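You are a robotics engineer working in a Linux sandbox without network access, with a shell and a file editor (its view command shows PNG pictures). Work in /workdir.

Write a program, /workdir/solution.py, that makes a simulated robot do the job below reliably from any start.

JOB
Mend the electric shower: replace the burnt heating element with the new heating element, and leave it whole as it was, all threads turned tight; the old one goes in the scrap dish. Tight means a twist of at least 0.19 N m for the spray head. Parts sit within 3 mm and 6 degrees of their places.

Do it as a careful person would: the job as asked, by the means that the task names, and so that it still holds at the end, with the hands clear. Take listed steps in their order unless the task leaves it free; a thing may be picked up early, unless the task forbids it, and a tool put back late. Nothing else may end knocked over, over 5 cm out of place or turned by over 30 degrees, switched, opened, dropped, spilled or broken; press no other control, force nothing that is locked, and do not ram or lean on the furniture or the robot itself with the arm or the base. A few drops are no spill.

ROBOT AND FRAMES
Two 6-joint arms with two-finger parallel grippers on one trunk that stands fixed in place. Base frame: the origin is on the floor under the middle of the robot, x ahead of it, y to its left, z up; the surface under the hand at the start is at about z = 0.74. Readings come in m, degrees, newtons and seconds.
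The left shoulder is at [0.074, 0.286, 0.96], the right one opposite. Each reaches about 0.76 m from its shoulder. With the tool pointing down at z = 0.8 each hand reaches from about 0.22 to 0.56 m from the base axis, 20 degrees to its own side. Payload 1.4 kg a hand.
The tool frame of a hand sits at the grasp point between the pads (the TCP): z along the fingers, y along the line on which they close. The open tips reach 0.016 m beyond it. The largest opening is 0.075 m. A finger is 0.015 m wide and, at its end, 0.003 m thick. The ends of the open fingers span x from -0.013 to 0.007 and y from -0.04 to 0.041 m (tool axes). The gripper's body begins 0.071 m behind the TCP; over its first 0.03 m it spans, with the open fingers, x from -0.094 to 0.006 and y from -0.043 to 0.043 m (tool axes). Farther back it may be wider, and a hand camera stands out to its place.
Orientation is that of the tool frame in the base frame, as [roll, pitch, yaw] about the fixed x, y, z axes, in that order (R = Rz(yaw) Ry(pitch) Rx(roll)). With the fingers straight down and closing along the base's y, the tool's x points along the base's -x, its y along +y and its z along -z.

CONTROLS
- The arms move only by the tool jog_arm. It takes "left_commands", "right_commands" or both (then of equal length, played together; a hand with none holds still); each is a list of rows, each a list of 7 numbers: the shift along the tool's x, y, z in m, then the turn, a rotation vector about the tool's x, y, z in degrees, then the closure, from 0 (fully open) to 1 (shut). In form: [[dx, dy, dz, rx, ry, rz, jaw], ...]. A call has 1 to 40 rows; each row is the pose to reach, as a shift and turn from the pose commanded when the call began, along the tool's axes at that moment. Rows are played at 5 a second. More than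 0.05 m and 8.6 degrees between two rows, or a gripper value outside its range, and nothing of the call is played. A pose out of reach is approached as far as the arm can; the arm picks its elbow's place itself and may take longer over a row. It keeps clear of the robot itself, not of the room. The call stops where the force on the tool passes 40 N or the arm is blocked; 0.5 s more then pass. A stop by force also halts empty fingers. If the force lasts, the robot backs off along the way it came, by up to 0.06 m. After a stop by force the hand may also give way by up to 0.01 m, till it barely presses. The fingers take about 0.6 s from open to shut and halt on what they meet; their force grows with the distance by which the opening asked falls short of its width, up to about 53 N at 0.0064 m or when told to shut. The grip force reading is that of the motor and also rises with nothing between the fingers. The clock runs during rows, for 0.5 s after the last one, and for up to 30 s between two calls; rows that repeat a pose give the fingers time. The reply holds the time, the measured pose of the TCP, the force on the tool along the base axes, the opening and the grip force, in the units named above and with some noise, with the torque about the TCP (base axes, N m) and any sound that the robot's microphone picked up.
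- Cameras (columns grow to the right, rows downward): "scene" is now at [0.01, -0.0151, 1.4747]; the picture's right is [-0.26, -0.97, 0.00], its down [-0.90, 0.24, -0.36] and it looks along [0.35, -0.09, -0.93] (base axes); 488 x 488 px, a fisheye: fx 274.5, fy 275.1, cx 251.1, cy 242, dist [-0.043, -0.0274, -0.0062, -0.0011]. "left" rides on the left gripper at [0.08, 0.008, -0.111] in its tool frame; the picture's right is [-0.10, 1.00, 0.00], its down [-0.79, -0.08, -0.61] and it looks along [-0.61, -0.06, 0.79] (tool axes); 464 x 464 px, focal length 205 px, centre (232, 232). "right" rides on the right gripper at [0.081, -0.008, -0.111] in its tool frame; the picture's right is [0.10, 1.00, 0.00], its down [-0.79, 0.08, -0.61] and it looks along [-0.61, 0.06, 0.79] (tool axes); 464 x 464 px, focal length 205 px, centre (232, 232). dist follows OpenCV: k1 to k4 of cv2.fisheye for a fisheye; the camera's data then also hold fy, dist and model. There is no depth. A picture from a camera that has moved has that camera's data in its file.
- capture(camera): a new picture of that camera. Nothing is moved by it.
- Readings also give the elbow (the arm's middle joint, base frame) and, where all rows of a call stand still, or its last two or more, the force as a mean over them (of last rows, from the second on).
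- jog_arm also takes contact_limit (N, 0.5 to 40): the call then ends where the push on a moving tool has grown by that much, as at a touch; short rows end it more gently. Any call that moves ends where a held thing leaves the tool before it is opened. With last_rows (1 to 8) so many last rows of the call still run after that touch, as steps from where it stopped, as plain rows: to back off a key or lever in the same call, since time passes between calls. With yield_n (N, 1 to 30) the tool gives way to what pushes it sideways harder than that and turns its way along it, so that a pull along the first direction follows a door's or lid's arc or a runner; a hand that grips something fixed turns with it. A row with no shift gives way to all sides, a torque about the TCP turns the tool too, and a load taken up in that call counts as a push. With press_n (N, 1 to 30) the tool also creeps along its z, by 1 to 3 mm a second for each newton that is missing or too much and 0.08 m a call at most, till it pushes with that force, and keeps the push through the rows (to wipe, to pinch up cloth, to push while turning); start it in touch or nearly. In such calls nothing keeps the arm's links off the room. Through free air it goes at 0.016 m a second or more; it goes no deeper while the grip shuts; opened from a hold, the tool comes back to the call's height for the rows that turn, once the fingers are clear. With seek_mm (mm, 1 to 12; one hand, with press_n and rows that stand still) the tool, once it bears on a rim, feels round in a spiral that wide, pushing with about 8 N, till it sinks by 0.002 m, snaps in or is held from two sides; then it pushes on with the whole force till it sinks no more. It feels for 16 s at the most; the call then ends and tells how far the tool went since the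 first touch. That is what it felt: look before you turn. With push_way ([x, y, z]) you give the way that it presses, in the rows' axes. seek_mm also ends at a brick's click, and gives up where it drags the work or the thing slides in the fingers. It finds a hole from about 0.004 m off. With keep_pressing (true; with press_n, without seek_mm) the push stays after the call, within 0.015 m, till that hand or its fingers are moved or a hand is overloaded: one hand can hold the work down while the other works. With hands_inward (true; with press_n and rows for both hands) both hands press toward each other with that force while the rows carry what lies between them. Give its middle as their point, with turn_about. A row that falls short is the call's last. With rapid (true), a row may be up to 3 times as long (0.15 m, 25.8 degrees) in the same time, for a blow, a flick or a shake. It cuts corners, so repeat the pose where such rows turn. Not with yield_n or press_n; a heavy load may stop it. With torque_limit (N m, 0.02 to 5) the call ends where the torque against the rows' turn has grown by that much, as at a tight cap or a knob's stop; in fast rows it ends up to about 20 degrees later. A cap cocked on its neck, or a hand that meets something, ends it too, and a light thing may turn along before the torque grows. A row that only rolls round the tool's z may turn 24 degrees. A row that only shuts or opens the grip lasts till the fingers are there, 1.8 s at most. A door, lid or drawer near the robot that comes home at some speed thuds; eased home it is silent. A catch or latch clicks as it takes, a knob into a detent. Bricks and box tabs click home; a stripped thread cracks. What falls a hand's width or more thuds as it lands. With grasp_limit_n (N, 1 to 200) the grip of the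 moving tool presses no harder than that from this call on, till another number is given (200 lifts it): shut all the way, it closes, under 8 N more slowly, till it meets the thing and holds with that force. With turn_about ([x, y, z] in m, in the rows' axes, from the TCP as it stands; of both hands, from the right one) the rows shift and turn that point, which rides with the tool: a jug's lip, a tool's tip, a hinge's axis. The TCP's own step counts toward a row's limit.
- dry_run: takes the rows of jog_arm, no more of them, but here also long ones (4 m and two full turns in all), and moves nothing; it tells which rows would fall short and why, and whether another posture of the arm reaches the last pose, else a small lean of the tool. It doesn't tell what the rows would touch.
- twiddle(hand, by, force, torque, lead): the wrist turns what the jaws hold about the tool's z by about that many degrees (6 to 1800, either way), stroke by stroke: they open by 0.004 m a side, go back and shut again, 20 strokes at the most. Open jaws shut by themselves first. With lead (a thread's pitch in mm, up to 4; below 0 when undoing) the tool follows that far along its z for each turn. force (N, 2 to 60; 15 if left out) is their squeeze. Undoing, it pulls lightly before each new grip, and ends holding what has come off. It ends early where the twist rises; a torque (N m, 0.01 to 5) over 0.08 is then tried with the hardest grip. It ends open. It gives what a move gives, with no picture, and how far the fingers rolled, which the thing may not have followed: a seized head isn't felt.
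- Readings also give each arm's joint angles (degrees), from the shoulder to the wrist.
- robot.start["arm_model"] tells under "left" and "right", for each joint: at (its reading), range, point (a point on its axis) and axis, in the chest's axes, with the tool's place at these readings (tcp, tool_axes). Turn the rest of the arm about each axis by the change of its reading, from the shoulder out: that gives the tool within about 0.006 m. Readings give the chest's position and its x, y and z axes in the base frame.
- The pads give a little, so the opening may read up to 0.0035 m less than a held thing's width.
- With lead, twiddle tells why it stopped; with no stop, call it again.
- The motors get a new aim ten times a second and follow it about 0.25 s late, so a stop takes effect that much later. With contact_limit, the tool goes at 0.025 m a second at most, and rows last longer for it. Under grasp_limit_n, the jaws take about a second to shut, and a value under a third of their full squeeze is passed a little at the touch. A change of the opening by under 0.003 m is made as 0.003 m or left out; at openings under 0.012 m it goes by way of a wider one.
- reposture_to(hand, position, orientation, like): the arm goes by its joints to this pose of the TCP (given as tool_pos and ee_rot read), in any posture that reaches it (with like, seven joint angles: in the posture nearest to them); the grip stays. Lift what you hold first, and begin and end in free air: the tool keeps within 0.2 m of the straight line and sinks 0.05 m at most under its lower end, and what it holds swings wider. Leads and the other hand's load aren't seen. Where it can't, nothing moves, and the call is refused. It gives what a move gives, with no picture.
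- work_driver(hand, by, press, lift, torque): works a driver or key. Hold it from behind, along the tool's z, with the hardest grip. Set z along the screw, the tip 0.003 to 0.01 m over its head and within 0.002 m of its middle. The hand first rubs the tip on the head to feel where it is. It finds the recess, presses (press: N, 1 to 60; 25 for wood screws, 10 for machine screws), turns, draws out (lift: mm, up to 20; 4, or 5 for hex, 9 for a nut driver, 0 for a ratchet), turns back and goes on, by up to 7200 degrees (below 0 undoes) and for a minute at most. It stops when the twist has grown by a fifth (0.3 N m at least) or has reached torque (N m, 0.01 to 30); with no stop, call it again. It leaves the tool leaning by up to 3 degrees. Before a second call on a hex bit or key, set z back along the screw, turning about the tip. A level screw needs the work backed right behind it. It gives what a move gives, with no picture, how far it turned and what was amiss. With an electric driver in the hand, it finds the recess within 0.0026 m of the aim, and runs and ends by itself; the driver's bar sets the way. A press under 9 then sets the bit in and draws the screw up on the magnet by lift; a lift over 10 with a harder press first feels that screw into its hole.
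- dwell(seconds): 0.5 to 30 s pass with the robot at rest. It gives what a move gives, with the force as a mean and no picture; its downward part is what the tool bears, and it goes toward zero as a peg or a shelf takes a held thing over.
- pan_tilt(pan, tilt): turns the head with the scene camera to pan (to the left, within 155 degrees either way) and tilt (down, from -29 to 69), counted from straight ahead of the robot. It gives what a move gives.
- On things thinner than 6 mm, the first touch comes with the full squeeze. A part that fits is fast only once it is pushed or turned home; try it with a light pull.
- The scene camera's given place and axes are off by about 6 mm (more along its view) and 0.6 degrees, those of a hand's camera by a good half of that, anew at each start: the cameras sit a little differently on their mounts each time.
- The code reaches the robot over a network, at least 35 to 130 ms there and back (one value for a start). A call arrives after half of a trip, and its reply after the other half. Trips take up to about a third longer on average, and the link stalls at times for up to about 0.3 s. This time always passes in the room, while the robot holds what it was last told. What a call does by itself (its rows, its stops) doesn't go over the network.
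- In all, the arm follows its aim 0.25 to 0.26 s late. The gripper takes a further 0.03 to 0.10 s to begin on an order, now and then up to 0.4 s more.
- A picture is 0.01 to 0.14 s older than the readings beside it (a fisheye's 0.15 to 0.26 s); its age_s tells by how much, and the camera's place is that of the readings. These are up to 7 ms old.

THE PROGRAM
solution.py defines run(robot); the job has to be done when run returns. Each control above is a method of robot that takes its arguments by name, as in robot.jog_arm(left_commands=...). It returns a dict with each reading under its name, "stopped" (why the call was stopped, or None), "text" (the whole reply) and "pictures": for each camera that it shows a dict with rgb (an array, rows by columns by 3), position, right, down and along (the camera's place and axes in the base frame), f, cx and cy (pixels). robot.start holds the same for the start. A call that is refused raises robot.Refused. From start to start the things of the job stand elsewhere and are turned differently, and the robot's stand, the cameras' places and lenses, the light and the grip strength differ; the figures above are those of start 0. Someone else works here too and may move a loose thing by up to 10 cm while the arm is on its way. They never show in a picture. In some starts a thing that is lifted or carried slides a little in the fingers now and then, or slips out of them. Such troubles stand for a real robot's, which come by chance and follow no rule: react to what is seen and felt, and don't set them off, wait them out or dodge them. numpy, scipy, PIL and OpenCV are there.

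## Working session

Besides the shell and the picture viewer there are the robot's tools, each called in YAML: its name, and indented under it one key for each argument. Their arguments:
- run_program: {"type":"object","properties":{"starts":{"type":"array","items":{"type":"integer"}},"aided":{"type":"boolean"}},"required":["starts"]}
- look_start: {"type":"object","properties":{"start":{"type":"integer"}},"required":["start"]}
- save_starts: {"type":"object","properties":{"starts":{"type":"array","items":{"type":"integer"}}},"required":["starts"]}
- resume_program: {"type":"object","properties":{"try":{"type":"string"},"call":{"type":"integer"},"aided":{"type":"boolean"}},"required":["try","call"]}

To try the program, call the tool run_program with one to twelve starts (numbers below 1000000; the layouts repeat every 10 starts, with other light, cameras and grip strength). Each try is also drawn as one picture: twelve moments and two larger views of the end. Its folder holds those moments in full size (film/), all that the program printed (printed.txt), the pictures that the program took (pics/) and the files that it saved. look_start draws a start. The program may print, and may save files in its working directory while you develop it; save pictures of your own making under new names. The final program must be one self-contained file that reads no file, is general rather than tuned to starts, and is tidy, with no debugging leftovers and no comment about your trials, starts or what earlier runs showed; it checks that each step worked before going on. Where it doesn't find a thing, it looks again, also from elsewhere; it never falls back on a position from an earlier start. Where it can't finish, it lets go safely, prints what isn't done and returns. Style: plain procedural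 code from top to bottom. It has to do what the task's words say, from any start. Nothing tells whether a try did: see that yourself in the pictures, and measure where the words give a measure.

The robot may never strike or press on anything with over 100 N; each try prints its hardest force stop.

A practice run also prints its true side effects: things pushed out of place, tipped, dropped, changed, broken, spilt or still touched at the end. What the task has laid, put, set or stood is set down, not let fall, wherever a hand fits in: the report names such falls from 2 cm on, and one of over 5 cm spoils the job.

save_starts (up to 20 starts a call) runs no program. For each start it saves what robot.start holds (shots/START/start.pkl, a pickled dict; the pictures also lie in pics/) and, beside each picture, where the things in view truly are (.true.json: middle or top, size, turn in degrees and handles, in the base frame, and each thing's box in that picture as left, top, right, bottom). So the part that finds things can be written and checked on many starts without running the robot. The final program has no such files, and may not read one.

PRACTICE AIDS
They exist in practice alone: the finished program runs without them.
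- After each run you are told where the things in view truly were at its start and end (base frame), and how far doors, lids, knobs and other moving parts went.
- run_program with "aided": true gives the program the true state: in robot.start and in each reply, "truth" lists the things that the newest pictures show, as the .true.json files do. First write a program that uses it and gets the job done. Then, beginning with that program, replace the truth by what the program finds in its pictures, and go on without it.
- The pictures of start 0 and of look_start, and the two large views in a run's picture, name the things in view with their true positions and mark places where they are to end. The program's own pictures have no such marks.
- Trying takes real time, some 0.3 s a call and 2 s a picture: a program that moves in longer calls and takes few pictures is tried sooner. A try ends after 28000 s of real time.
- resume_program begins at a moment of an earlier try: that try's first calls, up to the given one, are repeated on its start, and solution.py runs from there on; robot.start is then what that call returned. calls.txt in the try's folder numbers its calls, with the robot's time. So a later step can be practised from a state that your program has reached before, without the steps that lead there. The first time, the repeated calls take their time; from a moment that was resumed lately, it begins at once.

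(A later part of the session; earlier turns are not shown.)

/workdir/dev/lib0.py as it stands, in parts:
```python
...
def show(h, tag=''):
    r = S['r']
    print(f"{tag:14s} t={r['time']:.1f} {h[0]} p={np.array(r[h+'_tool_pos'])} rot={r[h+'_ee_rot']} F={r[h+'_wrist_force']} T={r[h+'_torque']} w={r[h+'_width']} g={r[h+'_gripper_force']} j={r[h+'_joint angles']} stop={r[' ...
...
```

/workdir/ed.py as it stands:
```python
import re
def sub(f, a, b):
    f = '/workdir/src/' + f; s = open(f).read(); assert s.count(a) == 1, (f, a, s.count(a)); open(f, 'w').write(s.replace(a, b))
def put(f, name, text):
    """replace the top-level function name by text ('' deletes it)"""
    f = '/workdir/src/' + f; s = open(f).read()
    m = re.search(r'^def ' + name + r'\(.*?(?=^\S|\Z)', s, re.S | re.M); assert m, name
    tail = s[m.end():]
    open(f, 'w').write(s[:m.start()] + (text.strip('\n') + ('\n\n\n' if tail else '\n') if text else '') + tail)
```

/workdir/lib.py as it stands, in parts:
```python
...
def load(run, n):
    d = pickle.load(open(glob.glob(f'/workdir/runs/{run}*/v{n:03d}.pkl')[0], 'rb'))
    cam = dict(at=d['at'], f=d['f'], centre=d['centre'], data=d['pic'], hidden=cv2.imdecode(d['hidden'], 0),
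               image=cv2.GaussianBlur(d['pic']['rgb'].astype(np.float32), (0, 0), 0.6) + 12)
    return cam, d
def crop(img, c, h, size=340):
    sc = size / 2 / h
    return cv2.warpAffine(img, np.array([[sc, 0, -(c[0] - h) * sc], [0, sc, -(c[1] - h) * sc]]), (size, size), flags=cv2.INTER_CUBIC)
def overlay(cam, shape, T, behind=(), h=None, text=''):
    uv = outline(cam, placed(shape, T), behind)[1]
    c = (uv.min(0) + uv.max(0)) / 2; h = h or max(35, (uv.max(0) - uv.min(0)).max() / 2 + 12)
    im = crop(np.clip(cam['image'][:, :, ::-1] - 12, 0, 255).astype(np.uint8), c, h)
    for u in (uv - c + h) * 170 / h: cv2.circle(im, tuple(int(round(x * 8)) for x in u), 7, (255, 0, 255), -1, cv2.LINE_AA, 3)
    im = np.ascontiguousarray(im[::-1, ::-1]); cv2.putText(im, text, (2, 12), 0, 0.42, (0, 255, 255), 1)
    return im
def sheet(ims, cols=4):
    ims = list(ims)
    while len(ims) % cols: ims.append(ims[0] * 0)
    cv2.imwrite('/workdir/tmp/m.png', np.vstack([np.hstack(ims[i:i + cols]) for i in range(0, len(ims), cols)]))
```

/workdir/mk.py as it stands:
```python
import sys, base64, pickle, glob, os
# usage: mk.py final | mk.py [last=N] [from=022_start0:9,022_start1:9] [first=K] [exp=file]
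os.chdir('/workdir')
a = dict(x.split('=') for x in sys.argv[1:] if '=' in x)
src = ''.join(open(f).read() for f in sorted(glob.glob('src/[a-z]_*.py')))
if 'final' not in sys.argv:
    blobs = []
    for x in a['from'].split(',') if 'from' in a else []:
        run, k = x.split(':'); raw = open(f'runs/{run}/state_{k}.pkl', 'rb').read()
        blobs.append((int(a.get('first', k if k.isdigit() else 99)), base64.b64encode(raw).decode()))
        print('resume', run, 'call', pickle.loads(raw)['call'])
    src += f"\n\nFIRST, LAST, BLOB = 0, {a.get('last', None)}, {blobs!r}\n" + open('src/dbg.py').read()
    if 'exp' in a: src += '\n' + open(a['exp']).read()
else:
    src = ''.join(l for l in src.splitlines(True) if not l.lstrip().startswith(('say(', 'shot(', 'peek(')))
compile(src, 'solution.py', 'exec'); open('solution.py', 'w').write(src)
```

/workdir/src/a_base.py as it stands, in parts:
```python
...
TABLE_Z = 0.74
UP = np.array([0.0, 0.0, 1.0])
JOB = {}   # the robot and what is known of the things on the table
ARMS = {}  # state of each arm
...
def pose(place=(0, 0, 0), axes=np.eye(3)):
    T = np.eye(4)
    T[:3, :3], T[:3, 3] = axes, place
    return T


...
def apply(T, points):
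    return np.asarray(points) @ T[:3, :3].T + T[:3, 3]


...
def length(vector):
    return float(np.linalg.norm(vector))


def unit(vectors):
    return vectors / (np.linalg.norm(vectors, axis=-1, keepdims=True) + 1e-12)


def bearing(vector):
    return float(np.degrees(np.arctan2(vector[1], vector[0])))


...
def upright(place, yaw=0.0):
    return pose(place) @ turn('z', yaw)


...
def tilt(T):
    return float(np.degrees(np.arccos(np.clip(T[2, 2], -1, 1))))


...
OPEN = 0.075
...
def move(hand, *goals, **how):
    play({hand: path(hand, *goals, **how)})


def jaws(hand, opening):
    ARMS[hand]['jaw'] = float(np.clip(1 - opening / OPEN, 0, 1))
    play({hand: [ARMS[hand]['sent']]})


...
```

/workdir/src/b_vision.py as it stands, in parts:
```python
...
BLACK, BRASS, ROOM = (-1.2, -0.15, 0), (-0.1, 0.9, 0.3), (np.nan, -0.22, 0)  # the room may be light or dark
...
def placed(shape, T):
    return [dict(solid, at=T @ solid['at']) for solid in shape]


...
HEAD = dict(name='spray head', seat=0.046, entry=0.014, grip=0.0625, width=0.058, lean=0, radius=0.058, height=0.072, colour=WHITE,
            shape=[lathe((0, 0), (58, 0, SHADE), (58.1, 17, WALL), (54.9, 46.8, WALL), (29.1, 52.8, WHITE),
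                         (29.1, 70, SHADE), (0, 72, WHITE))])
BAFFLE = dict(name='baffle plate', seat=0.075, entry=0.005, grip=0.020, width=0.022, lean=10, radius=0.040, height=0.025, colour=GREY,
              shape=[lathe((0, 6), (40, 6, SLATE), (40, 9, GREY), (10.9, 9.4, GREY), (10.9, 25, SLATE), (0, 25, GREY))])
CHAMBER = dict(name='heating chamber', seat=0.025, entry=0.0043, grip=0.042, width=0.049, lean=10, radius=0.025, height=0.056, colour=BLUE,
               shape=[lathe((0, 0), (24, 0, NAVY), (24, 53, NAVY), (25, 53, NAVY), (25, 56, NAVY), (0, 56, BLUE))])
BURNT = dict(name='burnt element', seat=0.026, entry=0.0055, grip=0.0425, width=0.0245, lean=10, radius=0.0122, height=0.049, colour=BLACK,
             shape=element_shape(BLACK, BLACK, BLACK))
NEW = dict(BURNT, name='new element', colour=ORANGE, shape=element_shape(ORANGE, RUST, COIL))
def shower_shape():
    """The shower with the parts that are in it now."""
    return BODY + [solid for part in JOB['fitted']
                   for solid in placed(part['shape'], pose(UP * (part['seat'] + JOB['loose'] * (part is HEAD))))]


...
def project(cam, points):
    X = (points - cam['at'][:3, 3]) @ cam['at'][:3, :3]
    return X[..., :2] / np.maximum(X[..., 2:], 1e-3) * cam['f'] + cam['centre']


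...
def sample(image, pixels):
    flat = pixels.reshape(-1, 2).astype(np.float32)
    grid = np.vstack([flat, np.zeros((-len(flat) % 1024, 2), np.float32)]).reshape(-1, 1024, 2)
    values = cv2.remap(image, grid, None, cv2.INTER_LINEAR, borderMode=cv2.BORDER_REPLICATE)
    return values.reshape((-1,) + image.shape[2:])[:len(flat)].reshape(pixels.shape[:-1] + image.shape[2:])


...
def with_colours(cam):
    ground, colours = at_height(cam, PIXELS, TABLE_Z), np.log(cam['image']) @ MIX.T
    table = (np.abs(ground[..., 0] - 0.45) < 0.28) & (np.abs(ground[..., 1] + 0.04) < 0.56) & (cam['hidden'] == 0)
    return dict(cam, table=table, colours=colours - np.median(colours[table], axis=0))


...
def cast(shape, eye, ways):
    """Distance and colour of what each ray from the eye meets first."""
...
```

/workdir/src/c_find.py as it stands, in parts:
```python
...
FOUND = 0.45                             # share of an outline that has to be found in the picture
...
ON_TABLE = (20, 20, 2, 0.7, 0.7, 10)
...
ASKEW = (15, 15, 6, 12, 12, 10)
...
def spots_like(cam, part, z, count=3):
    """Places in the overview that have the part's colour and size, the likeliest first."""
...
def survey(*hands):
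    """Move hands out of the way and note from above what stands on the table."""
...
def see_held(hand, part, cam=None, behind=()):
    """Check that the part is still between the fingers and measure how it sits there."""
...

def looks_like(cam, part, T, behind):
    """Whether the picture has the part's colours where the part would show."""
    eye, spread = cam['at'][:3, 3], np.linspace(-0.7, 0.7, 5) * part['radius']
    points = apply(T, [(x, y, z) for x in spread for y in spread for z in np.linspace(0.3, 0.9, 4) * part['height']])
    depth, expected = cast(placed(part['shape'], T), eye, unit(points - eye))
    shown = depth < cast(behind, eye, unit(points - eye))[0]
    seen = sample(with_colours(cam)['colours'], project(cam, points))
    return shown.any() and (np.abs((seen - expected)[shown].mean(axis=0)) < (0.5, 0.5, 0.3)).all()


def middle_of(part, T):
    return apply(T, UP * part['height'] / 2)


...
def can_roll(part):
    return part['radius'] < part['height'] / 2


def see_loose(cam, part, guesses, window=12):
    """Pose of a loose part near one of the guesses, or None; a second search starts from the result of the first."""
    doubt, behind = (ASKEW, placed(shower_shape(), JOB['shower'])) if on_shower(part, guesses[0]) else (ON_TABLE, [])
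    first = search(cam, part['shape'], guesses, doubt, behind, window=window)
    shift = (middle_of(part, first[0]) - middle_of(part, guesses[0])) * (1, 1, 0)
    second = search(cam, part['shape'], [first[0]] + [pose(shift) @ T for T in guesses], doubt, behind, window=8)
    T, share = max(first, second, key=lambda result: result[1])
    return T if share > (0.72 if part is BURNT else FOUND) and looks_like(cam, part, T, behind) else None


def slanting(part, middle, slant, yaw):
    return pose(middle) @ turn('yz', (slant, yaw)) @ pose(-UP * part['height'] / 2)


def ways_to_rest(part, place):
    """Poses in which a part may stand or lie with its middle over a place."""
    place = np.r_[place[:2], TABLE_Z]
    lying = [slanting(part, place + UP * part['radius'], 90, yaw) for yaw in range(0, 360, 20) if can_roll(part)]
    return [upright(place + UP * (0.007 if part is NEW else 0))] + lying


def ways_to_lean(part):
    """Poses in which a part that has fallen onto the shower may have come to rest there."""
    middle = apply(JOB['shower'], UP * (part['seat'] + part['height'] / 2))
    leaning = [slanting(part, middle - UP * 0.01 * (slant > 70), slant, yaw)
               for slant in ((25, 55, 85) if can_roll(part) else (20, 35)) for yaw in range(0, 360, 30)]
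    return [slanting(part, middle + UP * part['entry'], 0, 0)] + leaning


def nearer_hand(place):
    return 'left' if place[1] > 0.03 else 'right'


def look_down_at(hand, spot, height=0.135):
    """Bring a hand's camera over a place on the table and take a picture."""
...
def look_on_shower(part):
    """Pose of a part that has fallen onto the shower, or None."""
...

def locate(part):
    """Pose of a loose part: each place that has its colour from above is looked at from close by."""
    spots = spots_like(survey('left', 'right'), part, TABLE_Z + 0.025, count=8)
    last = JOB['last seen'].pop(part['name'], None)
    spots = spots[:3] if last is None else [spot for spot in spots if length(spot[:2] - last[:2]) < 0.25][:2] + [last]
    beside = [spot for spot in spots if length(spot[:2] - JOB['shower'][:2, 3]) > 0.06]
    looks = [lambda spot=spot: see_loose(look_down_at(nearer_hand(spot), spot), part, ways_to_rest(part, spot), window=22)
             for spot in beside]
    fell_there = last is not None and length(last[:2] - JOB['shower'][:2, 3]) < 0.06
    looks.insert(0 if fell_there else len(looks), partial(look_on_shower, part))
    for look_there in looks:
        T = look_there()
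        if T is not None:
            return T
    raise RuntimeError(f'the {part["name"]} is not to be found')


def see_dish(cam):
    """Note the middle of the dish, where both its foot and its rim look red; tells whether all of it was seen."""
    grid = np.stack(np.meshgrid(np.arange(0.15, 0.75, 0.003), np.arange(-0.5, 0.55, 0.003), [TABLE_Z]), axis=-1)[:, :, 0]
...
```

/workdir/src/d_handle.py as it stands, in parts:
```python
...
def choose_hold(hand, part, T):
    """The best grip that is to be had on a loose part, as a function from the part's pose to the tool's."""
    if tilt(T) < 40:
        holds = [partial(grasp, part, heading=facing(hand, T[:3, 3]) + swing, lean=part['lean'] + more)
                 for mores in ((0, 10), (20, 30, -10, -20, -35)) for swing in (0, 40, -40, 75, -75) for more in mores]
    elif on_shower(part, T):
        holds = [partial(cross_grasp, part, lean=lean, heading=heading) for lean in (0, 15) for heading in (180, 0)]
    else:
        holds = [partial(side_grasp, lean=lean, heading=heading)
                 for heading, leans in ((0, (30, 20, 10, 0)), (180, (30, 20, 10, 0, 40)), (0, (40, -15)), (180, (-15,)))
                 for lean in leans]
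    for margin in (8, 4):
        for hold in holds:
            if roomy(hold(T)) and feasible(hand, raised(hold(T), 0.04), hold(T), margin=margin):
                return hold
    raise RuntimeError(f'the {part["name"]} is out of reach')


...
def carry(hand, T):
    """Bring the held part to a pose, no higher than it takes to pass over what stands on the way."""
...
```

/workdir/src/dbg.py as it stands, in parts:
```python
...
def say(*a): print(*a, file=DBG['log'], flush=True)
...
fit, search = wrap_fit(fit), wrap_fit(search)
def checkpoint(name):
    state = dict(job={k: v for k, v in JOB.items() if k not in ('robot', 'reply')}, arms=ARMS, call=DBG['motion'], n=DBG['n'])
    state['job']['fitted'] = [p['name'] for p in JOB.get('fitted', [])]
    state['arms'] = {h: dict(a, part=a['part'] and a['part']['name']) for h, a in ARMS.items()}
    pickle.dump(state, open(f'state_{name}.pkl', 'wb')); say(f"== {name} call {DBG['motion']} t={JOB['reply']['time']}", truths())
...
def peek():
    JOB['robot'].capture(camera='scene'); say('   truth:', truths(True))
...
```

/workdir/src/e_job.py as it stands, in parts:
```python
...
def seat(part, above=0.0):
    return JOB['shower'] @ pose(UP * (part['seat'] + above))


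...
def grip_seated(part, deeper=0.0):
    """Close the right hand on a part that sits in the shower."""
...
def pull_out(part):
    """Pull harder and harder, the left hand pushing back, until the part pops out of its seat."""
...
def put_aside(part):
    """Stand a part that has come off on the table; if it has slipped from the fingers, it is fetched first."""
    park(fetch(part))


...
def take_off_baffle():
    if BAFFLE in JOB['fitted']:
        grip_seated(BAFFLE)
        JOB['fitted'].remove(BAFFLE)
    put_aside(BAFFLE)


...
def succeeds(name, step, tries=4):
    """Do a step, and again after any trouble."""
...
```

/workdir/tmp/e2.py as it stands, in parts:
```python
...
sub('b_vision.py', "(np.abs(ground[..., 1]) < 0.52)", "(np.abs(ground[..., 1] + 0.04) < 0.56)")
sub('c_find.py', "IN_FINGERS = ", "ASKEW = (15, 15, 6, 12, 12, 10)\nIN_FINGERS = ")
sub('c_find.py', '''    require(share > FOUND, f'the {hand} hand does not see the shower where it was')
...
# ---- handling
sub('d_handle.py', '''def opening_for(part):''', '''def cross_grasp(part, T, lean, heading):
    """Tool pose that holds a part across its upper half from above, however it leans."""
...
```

```bash
cd /workdir; cat > tmp/t1.py <<'E'
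from lib import *
import time
JOB['loose']=0; JOB['fitted']=[BURNT,CHAMBER]
def ways(part):
    middle = apply(JOB['shower'], UP * (part['seat'] + part['height'] / 2))
    leaning = [slanting(part, apply(upright(middle,yaw),(out,0,-down)), slant, yaw)
               for slant,out,down in ((15,0.015,0),(35,0.028,0.003),(50,0.03,0.012)) for yaw in range(0, 360, 30)]
    return [slanting(part, middle + UP * part['entry'], 0, 0)] + leaning
ims=[]
for n in (12,23,30):
    cam,d=load('046_start14',n); JOB['shower']=load('046_start14',n-1)[1]['T']
    print([t for t in d['truth'] if 'baffle' in t['name']])
    t=time.time()
    behind=placed(shower_shape(), JOB['shower'])
    T,s=search(cam,BAFFLE['shape'],ways(BAFFLE),ASKEW,behind,window=22)
    print(s,middle_of(BAFFLE,T)*1000,tilt(T),bearing(T[:3,2]),time.time()-t)
    ims.append(overlay(cam,BAFFLE['shape'],T,behind,h=90,text=f'{s:.2f}'))
ims.append(crop(np.clip(cam['image'][:, :, ::-1] - 12, 0, 255).astype(np.uint8), project(cam,JOB['shower'][:3,3]+UP*0.07), 90)[::-1,::-1])
sheet(ims)
E
python3 - < tmp/t1.py
```

```text
[{'name': 'baffle plate', 'centre': [0.414, -0.023, 0.824], 'size': [0.08, 0.08, 0.025], 'yaw': -70.0, 'tilt': 36, 'foot_top_z': [0.781, 0.867]}]
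0.8244564770717221 [404.  -18.6 821.9] 35.00169136049999 49.12796931338747 0.6123871803283691
[{'name': 'baffle plate', 'centre': [0.414, -0.023, 0.824], 'size': [0.08, 0.08, 0.025], 'yaw': -70.0, 'tilt': 36, 'foot_top_z': [0.781, 0.867]}]
0.8012391013691174 [403.9 -18.3 822. ] 35.10566784935388 49.03749804734644 0.6309022903442383
[{'name': 'baffle plate', 'centre': [0.414, -0.023, 0.824], 'size': [0.08, 0.08, 0.025], 'yaw': -70.0, 'tilt': 36, 'foot_top_z': [0.781, 0.867]}]
0.8055757601860981 [403.4 -18.1 821.8] 35.14286506240299 49.35592352192008 0.6304216384887695
```

View /workdir/tmp/m.png

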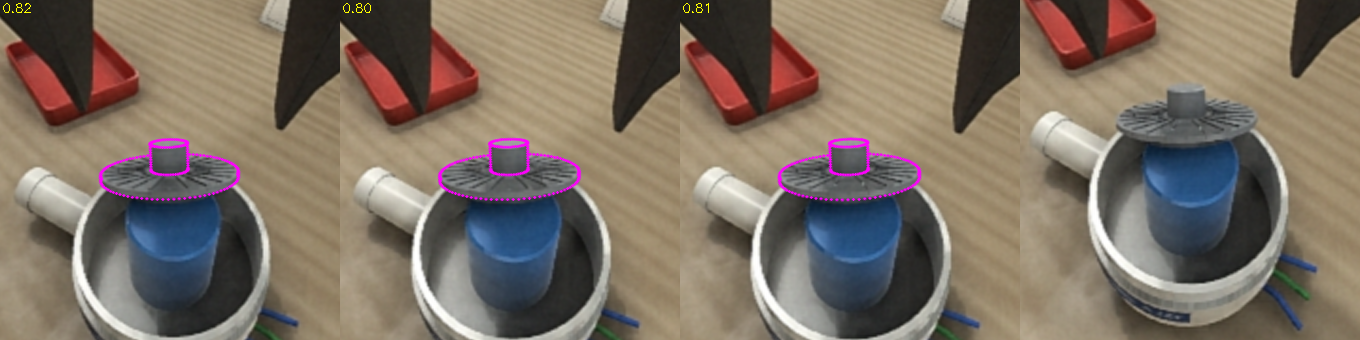

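```bash
cd /workdir; cp -r src tmp/src_v5; python3 - <<'E'
from ed import *
put('c_find.py','ways_to_lean','''
def ways_to_lean(part):
    """Poses in which a part that has fallen onto the shower may have come to rest there."""
    middle = apply(JOB['shower'], UP * (part['seat'] + part['height'] / 2))
    slides = ((25, 10, 0), (55, 15, 0), (85, 0, 10)) if can_roll(part) else ((18, 12, 0), (35, 28, 3), (50, 30, 12))
    leaning = [slanting(part, apply(upright(middle, yaw), (out / 1000, 0, -down / 1000)), slant, yaw)
               for slant, out, down in slides for yaw in range(0, 360, 30)]
    return [slanting(part, middle + UP * part['entry'], 0, 0)] + leaning
''')
put('c_find.py','locate','''
def locate(part):
    """Pose of a loose part: each place that has its colour from above is looked at from close by."""
    spots = spots_like(survey('left', 'right'), part, TABLE_Z + 0.025, count=8)
    others = [(JOB['shower'], 0.06)] + [(T, 0.03) for T in JOB['places'].values()]
    spots = [spot for spot in spots if spot[0] < 0.68 and all(length(spot[:2] - T[:2, 3]) > size for T, size in others)]
    last = JOB['last seen'].get(part['name'])
    fell_there = last is not None and length(last[:2] - JOB['shower'][:2, 3]) < 0.06
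    if last is not None:
        spots = sorted(spots, key=lambda spot: length(spot[:2] - last[:2]) > 0.25)[:2] + [last] * (not fell_there) + spots[2:3]
    looks = [lambda spot=spot: see_loose(look_down_at(nearer_hand(spot), spot), part, ways_to_rest(part, spot), window=22)
             for spot in spots[:4]]
    looks.insert(0 if fell_there else len(looks), partial(look_on_shower, part, 'right'))
    for look_there in looks + [partial(look_on_shower, part, 'left')]:
        T = look_there()
        if T is not None:
            return T
    raise RuntimeError(f'the {part["name"]} is not to be found')
''')
E
grep -n "def look_on_shower" -A8 src/c_find.py
```

```text
164:def look_on_shower(part):
165-    """Pose of a part that has fallen onto the shower, or None."""
166-    cam = look_down_at('right', JOB['shower'][:3, 3], 0.16)
167-    if part is not HEAD:
168-        T, share = search(cam, shower_shape(), [JOB['shower']], SHOWER_DOUBT, window=14)
169-        JOB['shower'] = T if share > FOUND else JOB['shower']
170-    return see_loose(cam, part, ways_to_lean(part), window=22)
171-
172-
```

```bash
cd /workdir; python3 - <<'E'
from ed import *
sub('c_find.py','def look_on_shower(part):','def look_on_shower(part, hand):')
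sub('c_find.py',"cam = look_down_at('right', JOB['shower'][:3, 3], 0.16)","cam = look_down_at(hand, JOB['shower'][:3, 3], 0.16)")
sub('d_handle.py',"    if tilt(T) < 40:\n","    if tilt(T) < (40 if can_roll(part) else 60):\n")
sub('d_handle.py',"(20, 30, -10, -20, -35))","(20, 30, -10, -20, -35, 45))")
E
cat > tmp/x5.py <<'E'
def experiment():
    put_aside(HEAD)
    for part, side in ((BAFFLE, (0.015, 0.015, 0.025)),):
        grip_seated(part); JOB['fitted'].remove(part)
        move('right', pose((0, 0, 0.03)) @ ARMS['right']['aim'], pose(side) @ ARMS['right']['aim']); jaws('right', OPEN); peek()
        say('RES', succeeds('baffle', lambda: (see_held('right', part) if ARMS['right']['part'] else None, take_off_baffle())))
        peek()
    for part, side, step in ((CHAMBER, (0.015, -0.012, 0.0), take_off_chamber), (BURNT, (0.01, 0.012, 0.0), scrap)):
        pull_out(part); checkpoint('out' + part['name'][:3])
        carry('right', pose(side) @ seat(part, 0.055)); jaws('right', OPEN); peek()
        say('RES', succeeds('x', lambda: (see_held('right', part) if ARMS['right']['part'] else None, step())))
        peek()
E
python3 mk.py from=046_start14:off first=99 exp=tmp/x5.py
```

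```text
resume 046_start14 call 88
```

resume_program:
  try: "046_start14"
  call: 88
  aided: true

```text
start 14: the program ran to its end; ended at 393 s after 181 calls; force stops 0; side effects: wj shower is still touched; wj chamber is still touched; picture: runs/047_start14/film.png
truly, at the start (base frame, m): electric shower middle [0.518, -0.066, 0.77], turned -108.0 degrees; new heating element middle [0.417, -0.336, 0.752], turned 77.0 degrees; spray head middle [0.513, -0.083, 0.822], turned -108.0 degrees; scrap dish top [0.476, 0.182, 0.744], turned -101.0 degrees; card holder middle [0.51, -0.271, 0.747], turned -104.0 degrees; scrap dish middle [0.476, 0.182, 0.752], turned -101.0 degrees
truly, at the end (base frame, m): electric shower middle [0.385, -0.029, 0.77], turned -77.0 degrees; new heating element middle [0.417, -0.336, 0.752], turned 77.0 degrees; heating chamber middle [0.413, -0.044, 0.813], turned -87.0 degrees; spray head middle [0.324, -0.259, 0.776], turned -95.0 degrees; burnt heating element middle [0.389, -0.046, 0.791], turned -75.0 degrees; scrap dish middle [0.476, 0.182, 0.752], turned -101.0 degrees; card holder middle [0.51, -0.271, 0.747], turned -104.0 degrees; leaflet middle [0.817, -0.104, 0.873], turned -92.0 degrees
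truly, parts that move: kitchen light switch slides from 0 (shut) to 4 (open) mm: -0 at the start, -0 to -0 on the way, -0 at the end
The shower is mended.
Trouble in the step "baffle": the baffle plate has slipped out of the fingers
Trouble in the step "x": the heating chamber has slipped out of the fingers
Trouble in the step "x": the heating chamber is not where it was
Trouble in the step "x": the heating chamber is not where it was
Trouble in the step "x": the heating chamber is not where it was
Traceback (most recent call last):
  File "solution.py", line 1227, in grip_seated
    close_on('right', part, seat(part, above))
    ~~~~~~~~^^^^^^^^^^^^^^^^^^^^^^^^^^^^^^^^^^
  File "solution.py", line 874, in close_on
    grip(hand, part['width'], part['name'])
    ~~~~^^^^^^^^^^^^^^^^^^^^^^^^^^^^^^^^^^^
  File "solution.py", line 261, in grip
    require(-0.006 < ARMS[hand]['width'] - width < 0.003, f'the fingers missed the {name}')
    ~~~~~~~^^^^^^^^^^^^^^^^^^^^^^^^^^^^^^^^^^^^^^^^^^^^^^^^^^^^^^^^^^^^^^^^^^^^^^^^^^^^^^^^
  File "solution.py", line 84, in require
    raise RuntimeError(trouble)
RuntimeError: the fingers missed the burnt element
```

```bash
cd /workdir; grep -n "^v\|RES\|TROUBLE\|truth:" runs/047_start14/log.txt | cut -c1-330 | sed 's/electric.*spray hea/../' | head -60; cat vs.py | head -20
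```

```text
4:v1 park/set_down/see_held share 0.74 [ 313.9 -255.3  754.8] yaw100.4 tilt[-0.4 -0.3]
10:v2 experiment/grip_seated/see_shower share 0.76 [380.6 -41.7 742.2] yaw104.8 tilt[0.7 0.1]
16:   truth: .. [0.324, -0.259, 0.776] y-95.0 t0 [0.74, 0.812]
17:TROUBLE baffle the baffle plate has slipped out of the fingers
31:v3 pick_up/locate/look_on_shower share 0.72 [381.8 -40.3 740.6] yaw105.5 tilt[-0.4 -0.2]
32:v4 locate/look_on_shower/see_loose share 0.83 [401.3 -24.1 811.3] yaw61.2 tilt[21.6 24.8]
33:v5 locate/look_on_shower/see_loose share 0.84 [401.4 -24.1 811.2] yaw61.8 tilt[21.6 24.8]
36:v6 fetch/pick_up/see_loose share 0.61 [400.5 -25.3 814.8] yaw62.0 tilt[22.4 25.1]
37:v7 fetch/pick_up/see_loose share 0.61 [400.5 -25.3 814.7] yaw62.0 tilt[22.3 25.1]
42:v8 fetch/pick_up/see_held share 0.53 [400.1 -28.1 841.6] yaw62.0 tilt[22.8 25.3]
45:v9 park/set_down/see_held share 0.71 [ 321.1 -416.1  756.4] yaw-1.1 tilt[-0.   0.4]
51:v10 fetch/pick_up/see_loose share 0.74 [ 323.6 -424.9  738.4] yaw-1.1 tilt[-0.3  0.3]
52:v11 fetch/pick_up/see_loose share 0.74 [ 323.7 -425.   738.2] yaw-1.2 tilt[-0.4  0.5]
60:v12 fetch/pick_up/see_held share 0.73 [ 320.3 -424.3  770.4] yaw-1.1 tilt[-0.4  0.6]
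63:v13 park/set_down/see_held share 0.71 [ 320.  -417.5  756.9] yaw-1.1 tilt[0.3 0.3]
67:RES True
68:   truth: .. [0.324, -0.259, 0.776] y-95.0 t0 [0.74, 0.812]
71:v14 pull_out/hold_pipe/see_shower share 0.62 [381.7 -41.4 735.7] yaw105.3 tilt[-0.1 -0.4]
79:v15 pull_out/grip_seated/see_shower share 0.75 [381.8 -40.7 740.8] yaw105.8 tilt[-0.3 -0.4]
102:   truth: .. [0.324, -0.259, 0.776] y-95.0 t0 [0.74, 0.812]
103:TROUBLE x the heating chamber has slipped out of the fingers
117:v16 pick_up/locate/look_on_shower share 0.65 [376.9 -42.  741. ] yaw104.3 tilt[-0.4 -0. ]
118:v17 locate/look_on_shower/see_loose share 0.77 [379.7 -40.3 793.4] yaw-30.9 tilt[ 41.7 -20.8]
119:v18 locate/look_on_shower/see_loose share 0.77 [379.3 -40.5 794.1] yaw-31.0 tilt[ 41.9 -20.6]
122:v19 pick_up/locate/see_loose share 0.02 [ 574.9 -590.2  765.5] yaw16.5 tilt[-54.3 -18.3]
123:v20 pick_up/locate/see_loose share 0.04 [ 558.  -630.8  740.3] yaw-0.0 tilt[0. 0.]
127:v21 pick_up/locate/look_on_shower share 0.62 [378.7 -44.  739.7] yaw104.1 tilt[-0.3 -0.3]
128:v22 locate/look_on_shower/see_loose share 0.77 [379.7 -44.6 794.1] yaw-30.0 tilt[ 43.9 -22.2]
129:v23 locate/look_on_shower/see_loose share 0.77 [380.  -44.9 794.1] yaw-30.0 tilt[ 43.5 -21.7]
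133:v24 fetch/pick_up/see_loose share 0.87 [377.9 -42.1 799.7] yaw-30.4 tilt[ 44.  -20.6]
134:v25 fetch/pick_up/see_loose share 0.87 [377.9 -42.1 799.7] yaw-30.4 tilt[ 44.  -20.6]
135:TROUBLE x the heating chamber is not where it was
147:v26 pick_up/locate/look_on_shower share 0.65 [377.2 -42.3 740.6] yaw104.4 tilt[-0.5 -0.1]
148:v27 locate/look_on_shower/see_loose share 0.70 [380.1 -40.  791.9] yaw-30.3 tilt[ 39.3 -21.4]
149:v28 locate/look_on_shower/see_loose share 0.78 [379.5 -40.8 793.9] yaw-31.1 tilt[ 42.  -20.6]
153:v29 pick_up/locate/look_on_shower share 0.62 [378.4 -44.7 739.5] yaw104.0 tilt[-0.1 -0.1]
154:v30 locate/look_on_shower/see_loose share 0.76 [379.9 -45.8 793.2] yaw-30.1 tilt[ 44.6 -22.4]
155:v31 locate/look_on_shower/see_loose share 0.76 [381.  -46.9 791.8] yaw-31.4 tilt[ 44.6 -22. ]
159:v32 fetch/pick_up/see_loose share 0.80 [376.5 -41.5 798.8] yaw-30.3 tilt[ 44.5 -20.9]
160:v33 fetch/pick_up/see_loose share 0.80 [376.5 -41.5 798.9] yaw-30.3 tilt[ 44.5 -20.9]
161:TROUBLE x the heating chamber is not where it was
173:v34 pick_up/locate/look_on_shower share 0.65 [377.1 -42.3 740.7] yaw104.3 tilt[-0.3 -0.1]
174:v35 locate/look_on_shower/see_loose share 0.69 [380.3 -39.6 791.4] yaw-30.1 tilt[ 38.5 -21.9]
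175:v36 locate/look_on_shower/see_loose share 0.78 [379.3 -41.  794.2] yaw-31.3 tilt[ 42.3 -20.5]
178:v37 pick_up/locate/see_loose share 0.04 [ 620.9 -533.6  765.4] yaw-0.5 tilt[-57.3   0.3]
179:v38 pick_up/locate/see_loose share 0.06 [ 638.  -512.8  765.2] yaw35.1 tilt[-45.8 -34.4]
183:v39 pick_up/locate/look_on_shower share 0.62 [378.2 -44.6 739.1] yaw104.1 tilt[-0.4 -0.4]
184:v40 locate/look_on_shower/see_loose share 0.78 [380.  -46.6 792.1] yaw-31.3 tilt[ 44.1 -21.9]
185:v41 locate/look_on_shower/see_loose share 0.77 [379.6 -46.1 792.8] yaw-31.3 tilt[ 44.3 -22. ]
189:v42 fetch/pick_up/see_loose share 0.81 [376.  -41.5 798.7] yaw-31.7 tilt[ 44.8 -20.8]
190:v43 fetch/pick_up/see_loose share 0.81 [376.  -41.5 798.7] yaw-31.7 tilt[ 44.7 -20.8]
191:TROUBLE x the heating chamber is not where it was
192:RES False
193:   truth: .. [0.324, -0.259, 0.776] y-95.0 t0 [0.74, 0.812] | burnt hea [0.389, -0.0
196:v44 pull_out/hold_pipe/see_shower share 0.48 [376.7 -42.3 737.7] yaw104.1 tilt[-0.3 -0.3]
197:v45 pull_out/hold_pipe/see_shower share 0.48 [376.6 -42.3 737.8] yaw104.0 tilt[-0.3 -0.2]
204:v46 pull_out/grip_seated/see_shower share 0.65 [376.8 -43.  741.2] yaw103.3 tilt[-0.3  0.1]
import sys, glob, cv2, numpy as np
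# usage: vs.py run [1-5,9 | -3 (last three)] [run2 sel ...]
fs = []
for r, sel in zip(sys.argv[1::2], sys.argv[2::2]):
    for run in sorted(glob.glob(f'/workdir/runs/{r}*')):
        all_ = sorted(glob.glob(run + '/v*.jpg'))
        if sel == 'all': fs += all_
        elif sel[0] == '-': fs += all_[int(sel):]
        else:
            want = [k for x in sel.split(',') for k in (range(int(x.split('-')[0]), int(x.split('-')[-1]) + 1))]
            fs += [f for f in all_ if int(f[-7:-4]) in want]
ims = [cv2.imread(f) for f in fs]; cols = len(ims) if len(ims) < 4 else 3 if len(ims) in (5, 6, 9) else 4 if len(ims) <= 16 else 6
while len(ims) % cols: ims.append(ims[0] * 0)
im = np.vstack([np.hstack(ims[i:i + cols]) for i in range(0, len(ims), cols)])
if cols == 6: im = cv2.resize(im, None, fx=0.72, fy=0.72, interpolation=cv2.INTER_AREA)
cv2.imwrite('/workdir/tmp/m.png', im)
```

```bash
cd /workdir; cat > tmp/t1.py <<'E'
from lib import *
JOB['loose']=0; JOB['fitted']=[BURNT]
def diff(cam, part, T, behind):
    eye, spread = cam['at'][:3, 3], np.linspace(-0.7, 0.7, 5) * part['radius']
    points = apply(T, [(x, y, z) for x in spread for y in spread for z in np.linspace(0.3, 0.9, 4) * part['height']])
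    depth, expected = cast(placed(part['shape'], T), eye, unit(points - eye))
    shown = depth < cast(behind, eye, unit(points - eye))[0]
    seen = sample(with_colours(cam)['colours'], project(cam, points))
    return np.round(seen[shown].mean(axis=0),2).tolist(), np.round(expected[shown].mean(axis=0),2).tolist()
ims=[]
for n in (18,23,25,33):
    cam,d=load('047_start14',n)
    print(diff(cam,CHAMBER,d['T'],d['behind']))
    ims.append(overlay(cam,CHAMBER['shape'],d['T'],d['behind'],h=110))
sheet(ims)
import collections
res=collections.defaultdict(list)
for f in sorted(glob.glob('/workdir/runs/043*/v*.pkl')):
    d=pickle.load(open(f,'rb'))
    if 'see_loose' not in d['tag']: continue
    part=next((p for p in (HEAD,BAFFLE,CHAMBER,BURNT,NEW) if len(p['shape'][0]['colours'])==len(d['shape'][0]['colours']) and np.allclose(p['shape'][0]['colours'],d['shape'][0]['colours'])),None)
    cam,d=load(f.split('/')[-2],int(f[-7:-4]))
    s=fit(cam,d['shape'],d['T'],ON_TABLE,d['behind'],reaches=(1,))[1]
    if s>0.45: 
        a,b=diff(cam,part,d['T'],d['behind']); res[part['name']].append(np.array(a)-b)
np.set_printoptions(precision=2)
for k,v in res.items(): print(k,len(v),np.min(v,0),np.mean(v,0),np.max(v,0))
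E
python3 - < tmp/t1.py
```

```text
([-0.4000000059604645, -1.1399999856948853, 0.009999999776482582], [-0.48, -0.62, 0.0])
([-0.23999999463558197, -1.090000033378601, 0.0], [-0.5, -0.6, 0.0])
([-0.25999999046325684, -1.149999976158142, 0.019999999552965164], [-0.5, -0.6, 0.0])
([-0.25999999046325684, -1.149999976158142, 0.019999999552965164], [-0.5, -0.6, 0.0])
burnt element 30 [-0.27  0.05 -0.14] [ 0.01  0.11 -0.09] [ 0.64  0.17 -0.  ]
new element 38 [-0.06 -0.17 -0.05] [0.12 0.03 0.03] [0.39 0.13 0.06]
heating chamber 20 [-0.25 -0.18 -0.05] [-0.09 -0.02 -0.01] [0.15 0.22 0.02]
baffle plate 22 [-0.12 -0.02 -0.04] [-0.07 -0.01 -0.03] [-0.04 -0.   -0.03]
spray head 18 [-0.13  0.01 -0.03] [-0.08  0.02 -0.02] [-0.    0.03 -0.02]
```

View /workdir/tmp/m.png

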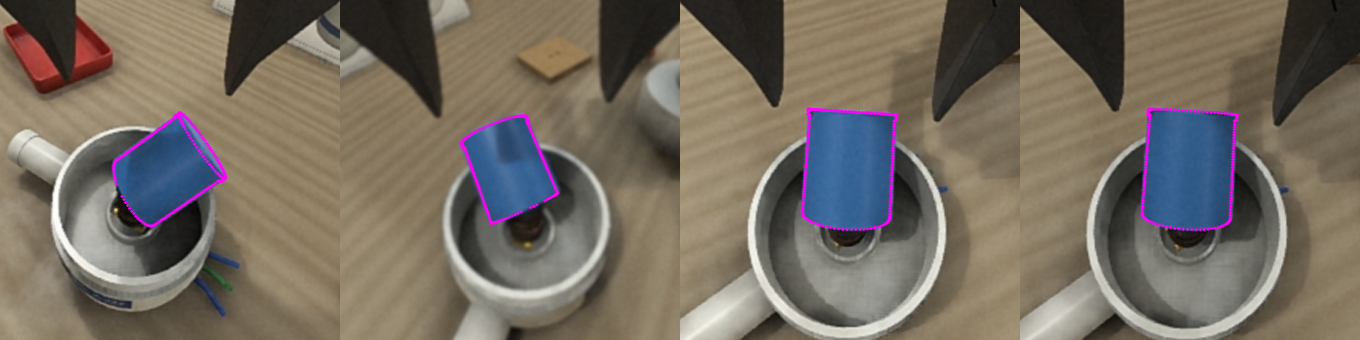

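```bash
cd /workdir; python3 - <<'E'
from ed import *
put('c_find.py','looks_like','''
def looks_like(cam, part, T, behind):
    """Whether the picture has the part's colours, shaded or lit, where the part would show."""
    eye, spread = cam['at'][:3, 3], np.linspace(-0.7, 0.7, 5) * part['radius']
    points = apply(T, [(x, y, z) for x in spread for y in spread for z in np.linspace(0.3, 0.9, 4) * part['height']])
    depth, shaded = cast(placed(part['shape'], T), eye, unit(points - eye))
    shown = depth < cast(behind, eye, unit(points - eye))[0]
    seen = sample(with_colours(cam)['colours'], project(cam, points))
    return shown.any() and any((np.abs((seen - colour)[shown].mean(axis=0)) < (0.55, 0.5, 0.3)).all()
                               for colour in (shaded, part['colour']))
''')
E
cat > tmp/t2.py <<'E'
from lib import *
JOB['loose']=0; JOB['fitted']=[BURNT]
for f in sorted(glob.glob('/workdir/runs/043*/v*.pkl')):
    d=pickle.load(open(f,'rb'))
    if 'see_loose' not in d['tag'] or not np.allclose(d['shape'][0]['colours'][0],BLACK): continue
    cam,d=load(f.split('/')[-2],int(f[-7:-4])); part=BURNT; T=d['T']
    s=fit(cam,d['shape'],d['T'],ON_TABLE,d['behind'],reaches=(1,))[1]
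    eye, spread = cam['at'][:3, 3], np.linspace(-0.7, 0.7, 5) * part['radius']
    points = apply(T, [(x, y, z) for x in spread for y in spread for z in np.linspace(0.3, 0.9, 4) * part['height']])
    depth, expected = cast(placed(part['shape'], T), eye, unit(points - eye))
    seen = sample(with_colours(cam)['colours'], project(cam, points))[np.isfinite(depth)].mean(0)
    print(f.split('/')[-2][-2:],f[-7:-4],d['tag'][-25:],round(s,2),np.round(seen.astype(float),2).tolist(),round(tilt(T)))
E
python3 - < tmp/t2.py | awk 'NR%2==0'; ls runs/047_start14/*.pkl | grep state;  python3 mk.py from=046_start14:off first=99 exp=tmp/x5.py
```

```text
10 025 scrap/lay/see_loose 0.9 [-1.14, -0.06, -0.1] 89
11 028 scrap/lay/see_loose 0.9 [-1.19, -0.02, -0.12] 89
12 028 scrap/lay/see_loose 0.88 [-1.14, -0.05, -0.1] 89
13 026 scrap/lay/see_loose 0.89 [-1.2, -0.04, -0.12] 89
15 026 scrap/lay/see_loose 0.9 [-1.22, -0.02, -0.12] 89
16 024 pass_across/lay/see_loose 0.96 [-1.15, -0.1, -0.04] 89
16 026 _across/pick_up/see_loose 0.94 [-1.37, -0.07, -0.05] 89
16 030 scrap/lay/see_loose 0.92 [-1.13, -0.03, -0.09] 89
17 025 scrap/lay/see_loose 0.85 [-1.27, 0.01, -0.13] 89
18 031 scrap/lay/see_loose 0.88 [-1.15, -0.06, -0.1] 89
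19 025 scrap/lay/see_loose 0.52 [-1.15, -0.06, -0.1] 90
19 027 pick_up/locate/see_loose 0.66 [-0.56, -0.05, -0.0] 90
19 029 pick_up/locate/see_loose 0.85 [-1.3, -0.04, -0.1] 90
19 031 scrap/pick_up/see_loose 0.82 [-1.47, -0.04, -0.09] 90
19 035 scrap/lay/see_loose 0.85 [-1.28, -0.04, -0.1] 89
runs/047_start14/state_end.pkl
runs/047_start14/state_outhea.pkl
resume 046_start14 call 88
```

```bash
cd /workdir; python3 vs.py 043_start19 24-31; grep -n "^v2[4-9]\|TROUBLE" runs/043_start19/log.txt | cut -c1-150
```

```text
180:v24 scrap/lay/see_loose share 0.53 [482.8 190.5 752.5] yaw41.2 tilt[43.5 37.3]
181:v25 scrap/lay/see_loose share 0.53 [482.7 190.4 752.6] yaw40.7 tilt[43.6 37.2]
182:TROUBLE lay the burnt element in the dish the burnt element is not where it was laid
194:v26 pick_up/locate/see_loose share 0.65 [355.2  13.2 750.2] yaw-63.7 tilt[-26.5  50.8]
195:v27 pick_up/locate/see_loose share 0.66 [355.4  14.  748.9] yaw-63.0 tilt[-26.4  50.8]
198:v28 pick_up/locate/see_loose share 0.85 [474.5 167.9 753.6] yaw-139.1 tilt[43.5 37.3]
199:v29 pick_up/locate/see_loose share 0.85 [474.3 168.  754.2] yaw-139.3 tilt[43.5 37.3]
```

View /workdir/tmp/m.png

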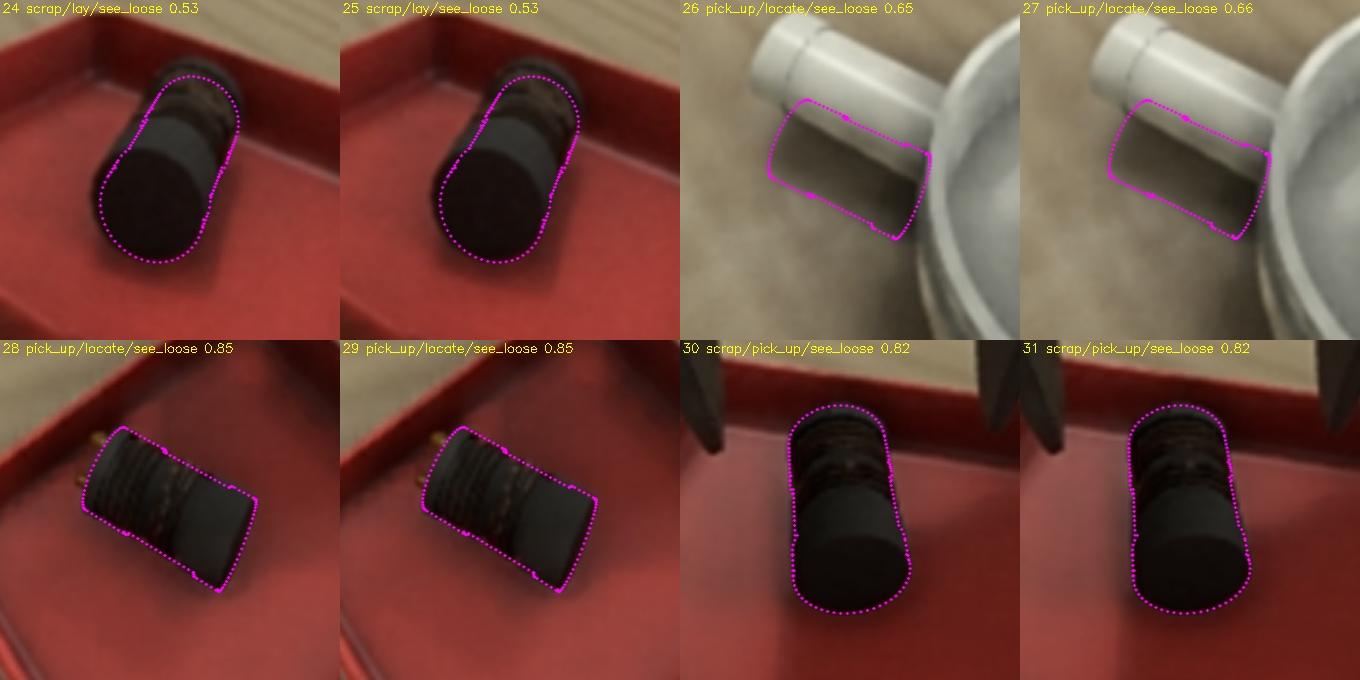

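```bash
cd /workdir; python3 - <<'E'
from ed import *
sub('c_find.py',"< (0.55, 0.5, 0.3)","< (0.45, 0.5, 0.3)")
sub('c_find.py',"for T in guesses], doubt, behind, window=8)","for T in guesses], doubt, behind,\n                    window=8, scales=(1.0, 0.93))")
sub('c_find.py',"(0.72 if part is BURNT else FOUND)","(0.6 if part is BURNT else FOUND)")
E
cat > tmp/t2.py <<'E'
from lib import *
JOB['loose']=0; JOB['fitted']=[]
for z in (2,3,4,6):
    ON_TABLE=(20,20,z,0.7,0.7,10); out=[]
    for run,n,part in (('043_start19',24,BURNT),('043_start19',26,BURNT),('043_start19',28,BURNT),('043_start10',24,BURNT),('043_start17',24,BURNT)):
        cam,d=load(run,n); g=ways_to_rest(part,middle_of(part,d['T']))
        first = search(cam, part['shape'], g, ON_TABLE, [], window=22)
        shift = (middle_of(part, first[0]) - middle_of(part, g[0])) * (1, 1, 0)
        second = search(cam, part['shape'], [first[0]] + [pose(shift) @ T for T in g], ON_TABLE, [], window=8, scales=(1.0,0.93))
        out.append(f"{first[1]:.2f} {second[1]:.2f} z{second[0][2,3]*1000:.1f}")
    print(z,' | '.join(out))
E
python3 - < tmp/t2.py
```

```text
2 0.52 0.83 z763.3 | 0.65 0.66 z748.9 | 0.85 0.85 z754.2 | 0.84 0.90 z762.3 | 0.57 0.85 z763.5
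3 0.52 0.75 z766.5 | 0.66 0.66 z747.6 | 0.85 0.85 z754.1 | 0.88 0.90 z762.6 | 0.84 0.87 z764.4
4 0.51 0.76 z767.2 | 0.66 0.66 z748.3 | 0.85 0.85 z754.6 | 0.89 0.90 z762.7 | 0.85 0.86 z765.0
6 0.69 0.84 z764.4 | 0.66 0.66 z747.4 | 0.85 0.85 z754.4 | 0.89 0.89 z762.8 | 0.84 0.84 z765.2
```

```bash
cd /workdir; cat > tmp/x5.py <<'E'
def experiment():
    for part, side, step in ((CHAMBER, (0.015, -0.012, 0.0), take_off_chamber), (BURNT, (0.01, 0.012, 0.0), scrap)):
        pull_out(part); checkpoint('out' + part['name'][:3])
        carry('right', pose(side) @ seat(part, 0.055)); jaws('right', OPEN); peek()
        say('RES', succeeds('x', lambda: (see_held('right', part) if ARMS['right']['part'] else None, step())))
        peek()
E
python3 mk.py from=047_start14:outhea first=99 exp=tmp/x5.py
```

```text
resume 047_start14 call 177
```

resume_program:
  try: "047_start14"
  call: 177
  aided: true

```text
start 14: the program ran to its end; ended at 492 s after 186 calls; force stops 0; side effects: none; picture: runs/048_start14/film.png
truly, at the start (base frame, m): electric shower middle [0.518, -0.066, 0.77], turned -108.0 degrees; new heating element middle [0.417, -0.336, 0.752], turned 77.0 degrees; spray head middle [0.513, -0.083, 0.822], turned -108.0 degrees; scrap dish top [0.476, 0.182, 0.744], turned -101.0 degrees; card holder middle [0.51, -0.271, 0.747], turned -104.0 degrees; scrap dish middle [0.476, 0.182, 0.752], turned -101.0 degrees
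truly, at the end (base frame, m): electric shower middle [0.382, -0.028, 0.77], turned -74.0 degrees; baffle plate middle [0.333, -0.423, 0.752], turned -133.0 degrees; new heating element middle [0.417, -0.336, 0.752], turned 77.0 degrees; heating chamber middle [0.337, 0.343, 0.768], turned -118.0 degrees; spray head middle [0.324, -0.259, 0.776], turned -95.0 degrees; burnt heating element middle [0.498, 0.178, 0.757], turned 159.0 degrees; scrap dish top [0.476, 0.182, 0.744], turned -101.0 degrees; scrap dish middle [0.476, 0.182, 0.752], turned -101.0 degrees; card holder middle [0.51, -0.271, 0.747], turned -104.0 degrees
truly, parts that move: kitchen light switch slides from 0 (shut) to 4 (open) mm: -0 at the start, -0 to -0 on the way, -0 at the end
The shower is mended.
Trouble in the step "x": the heating chamber has slipped out of the fingers
Trouble in the step "x": the heating chamber is not where it was
Trouble in the step "x": the burnt element has slipped out of the fingers
```

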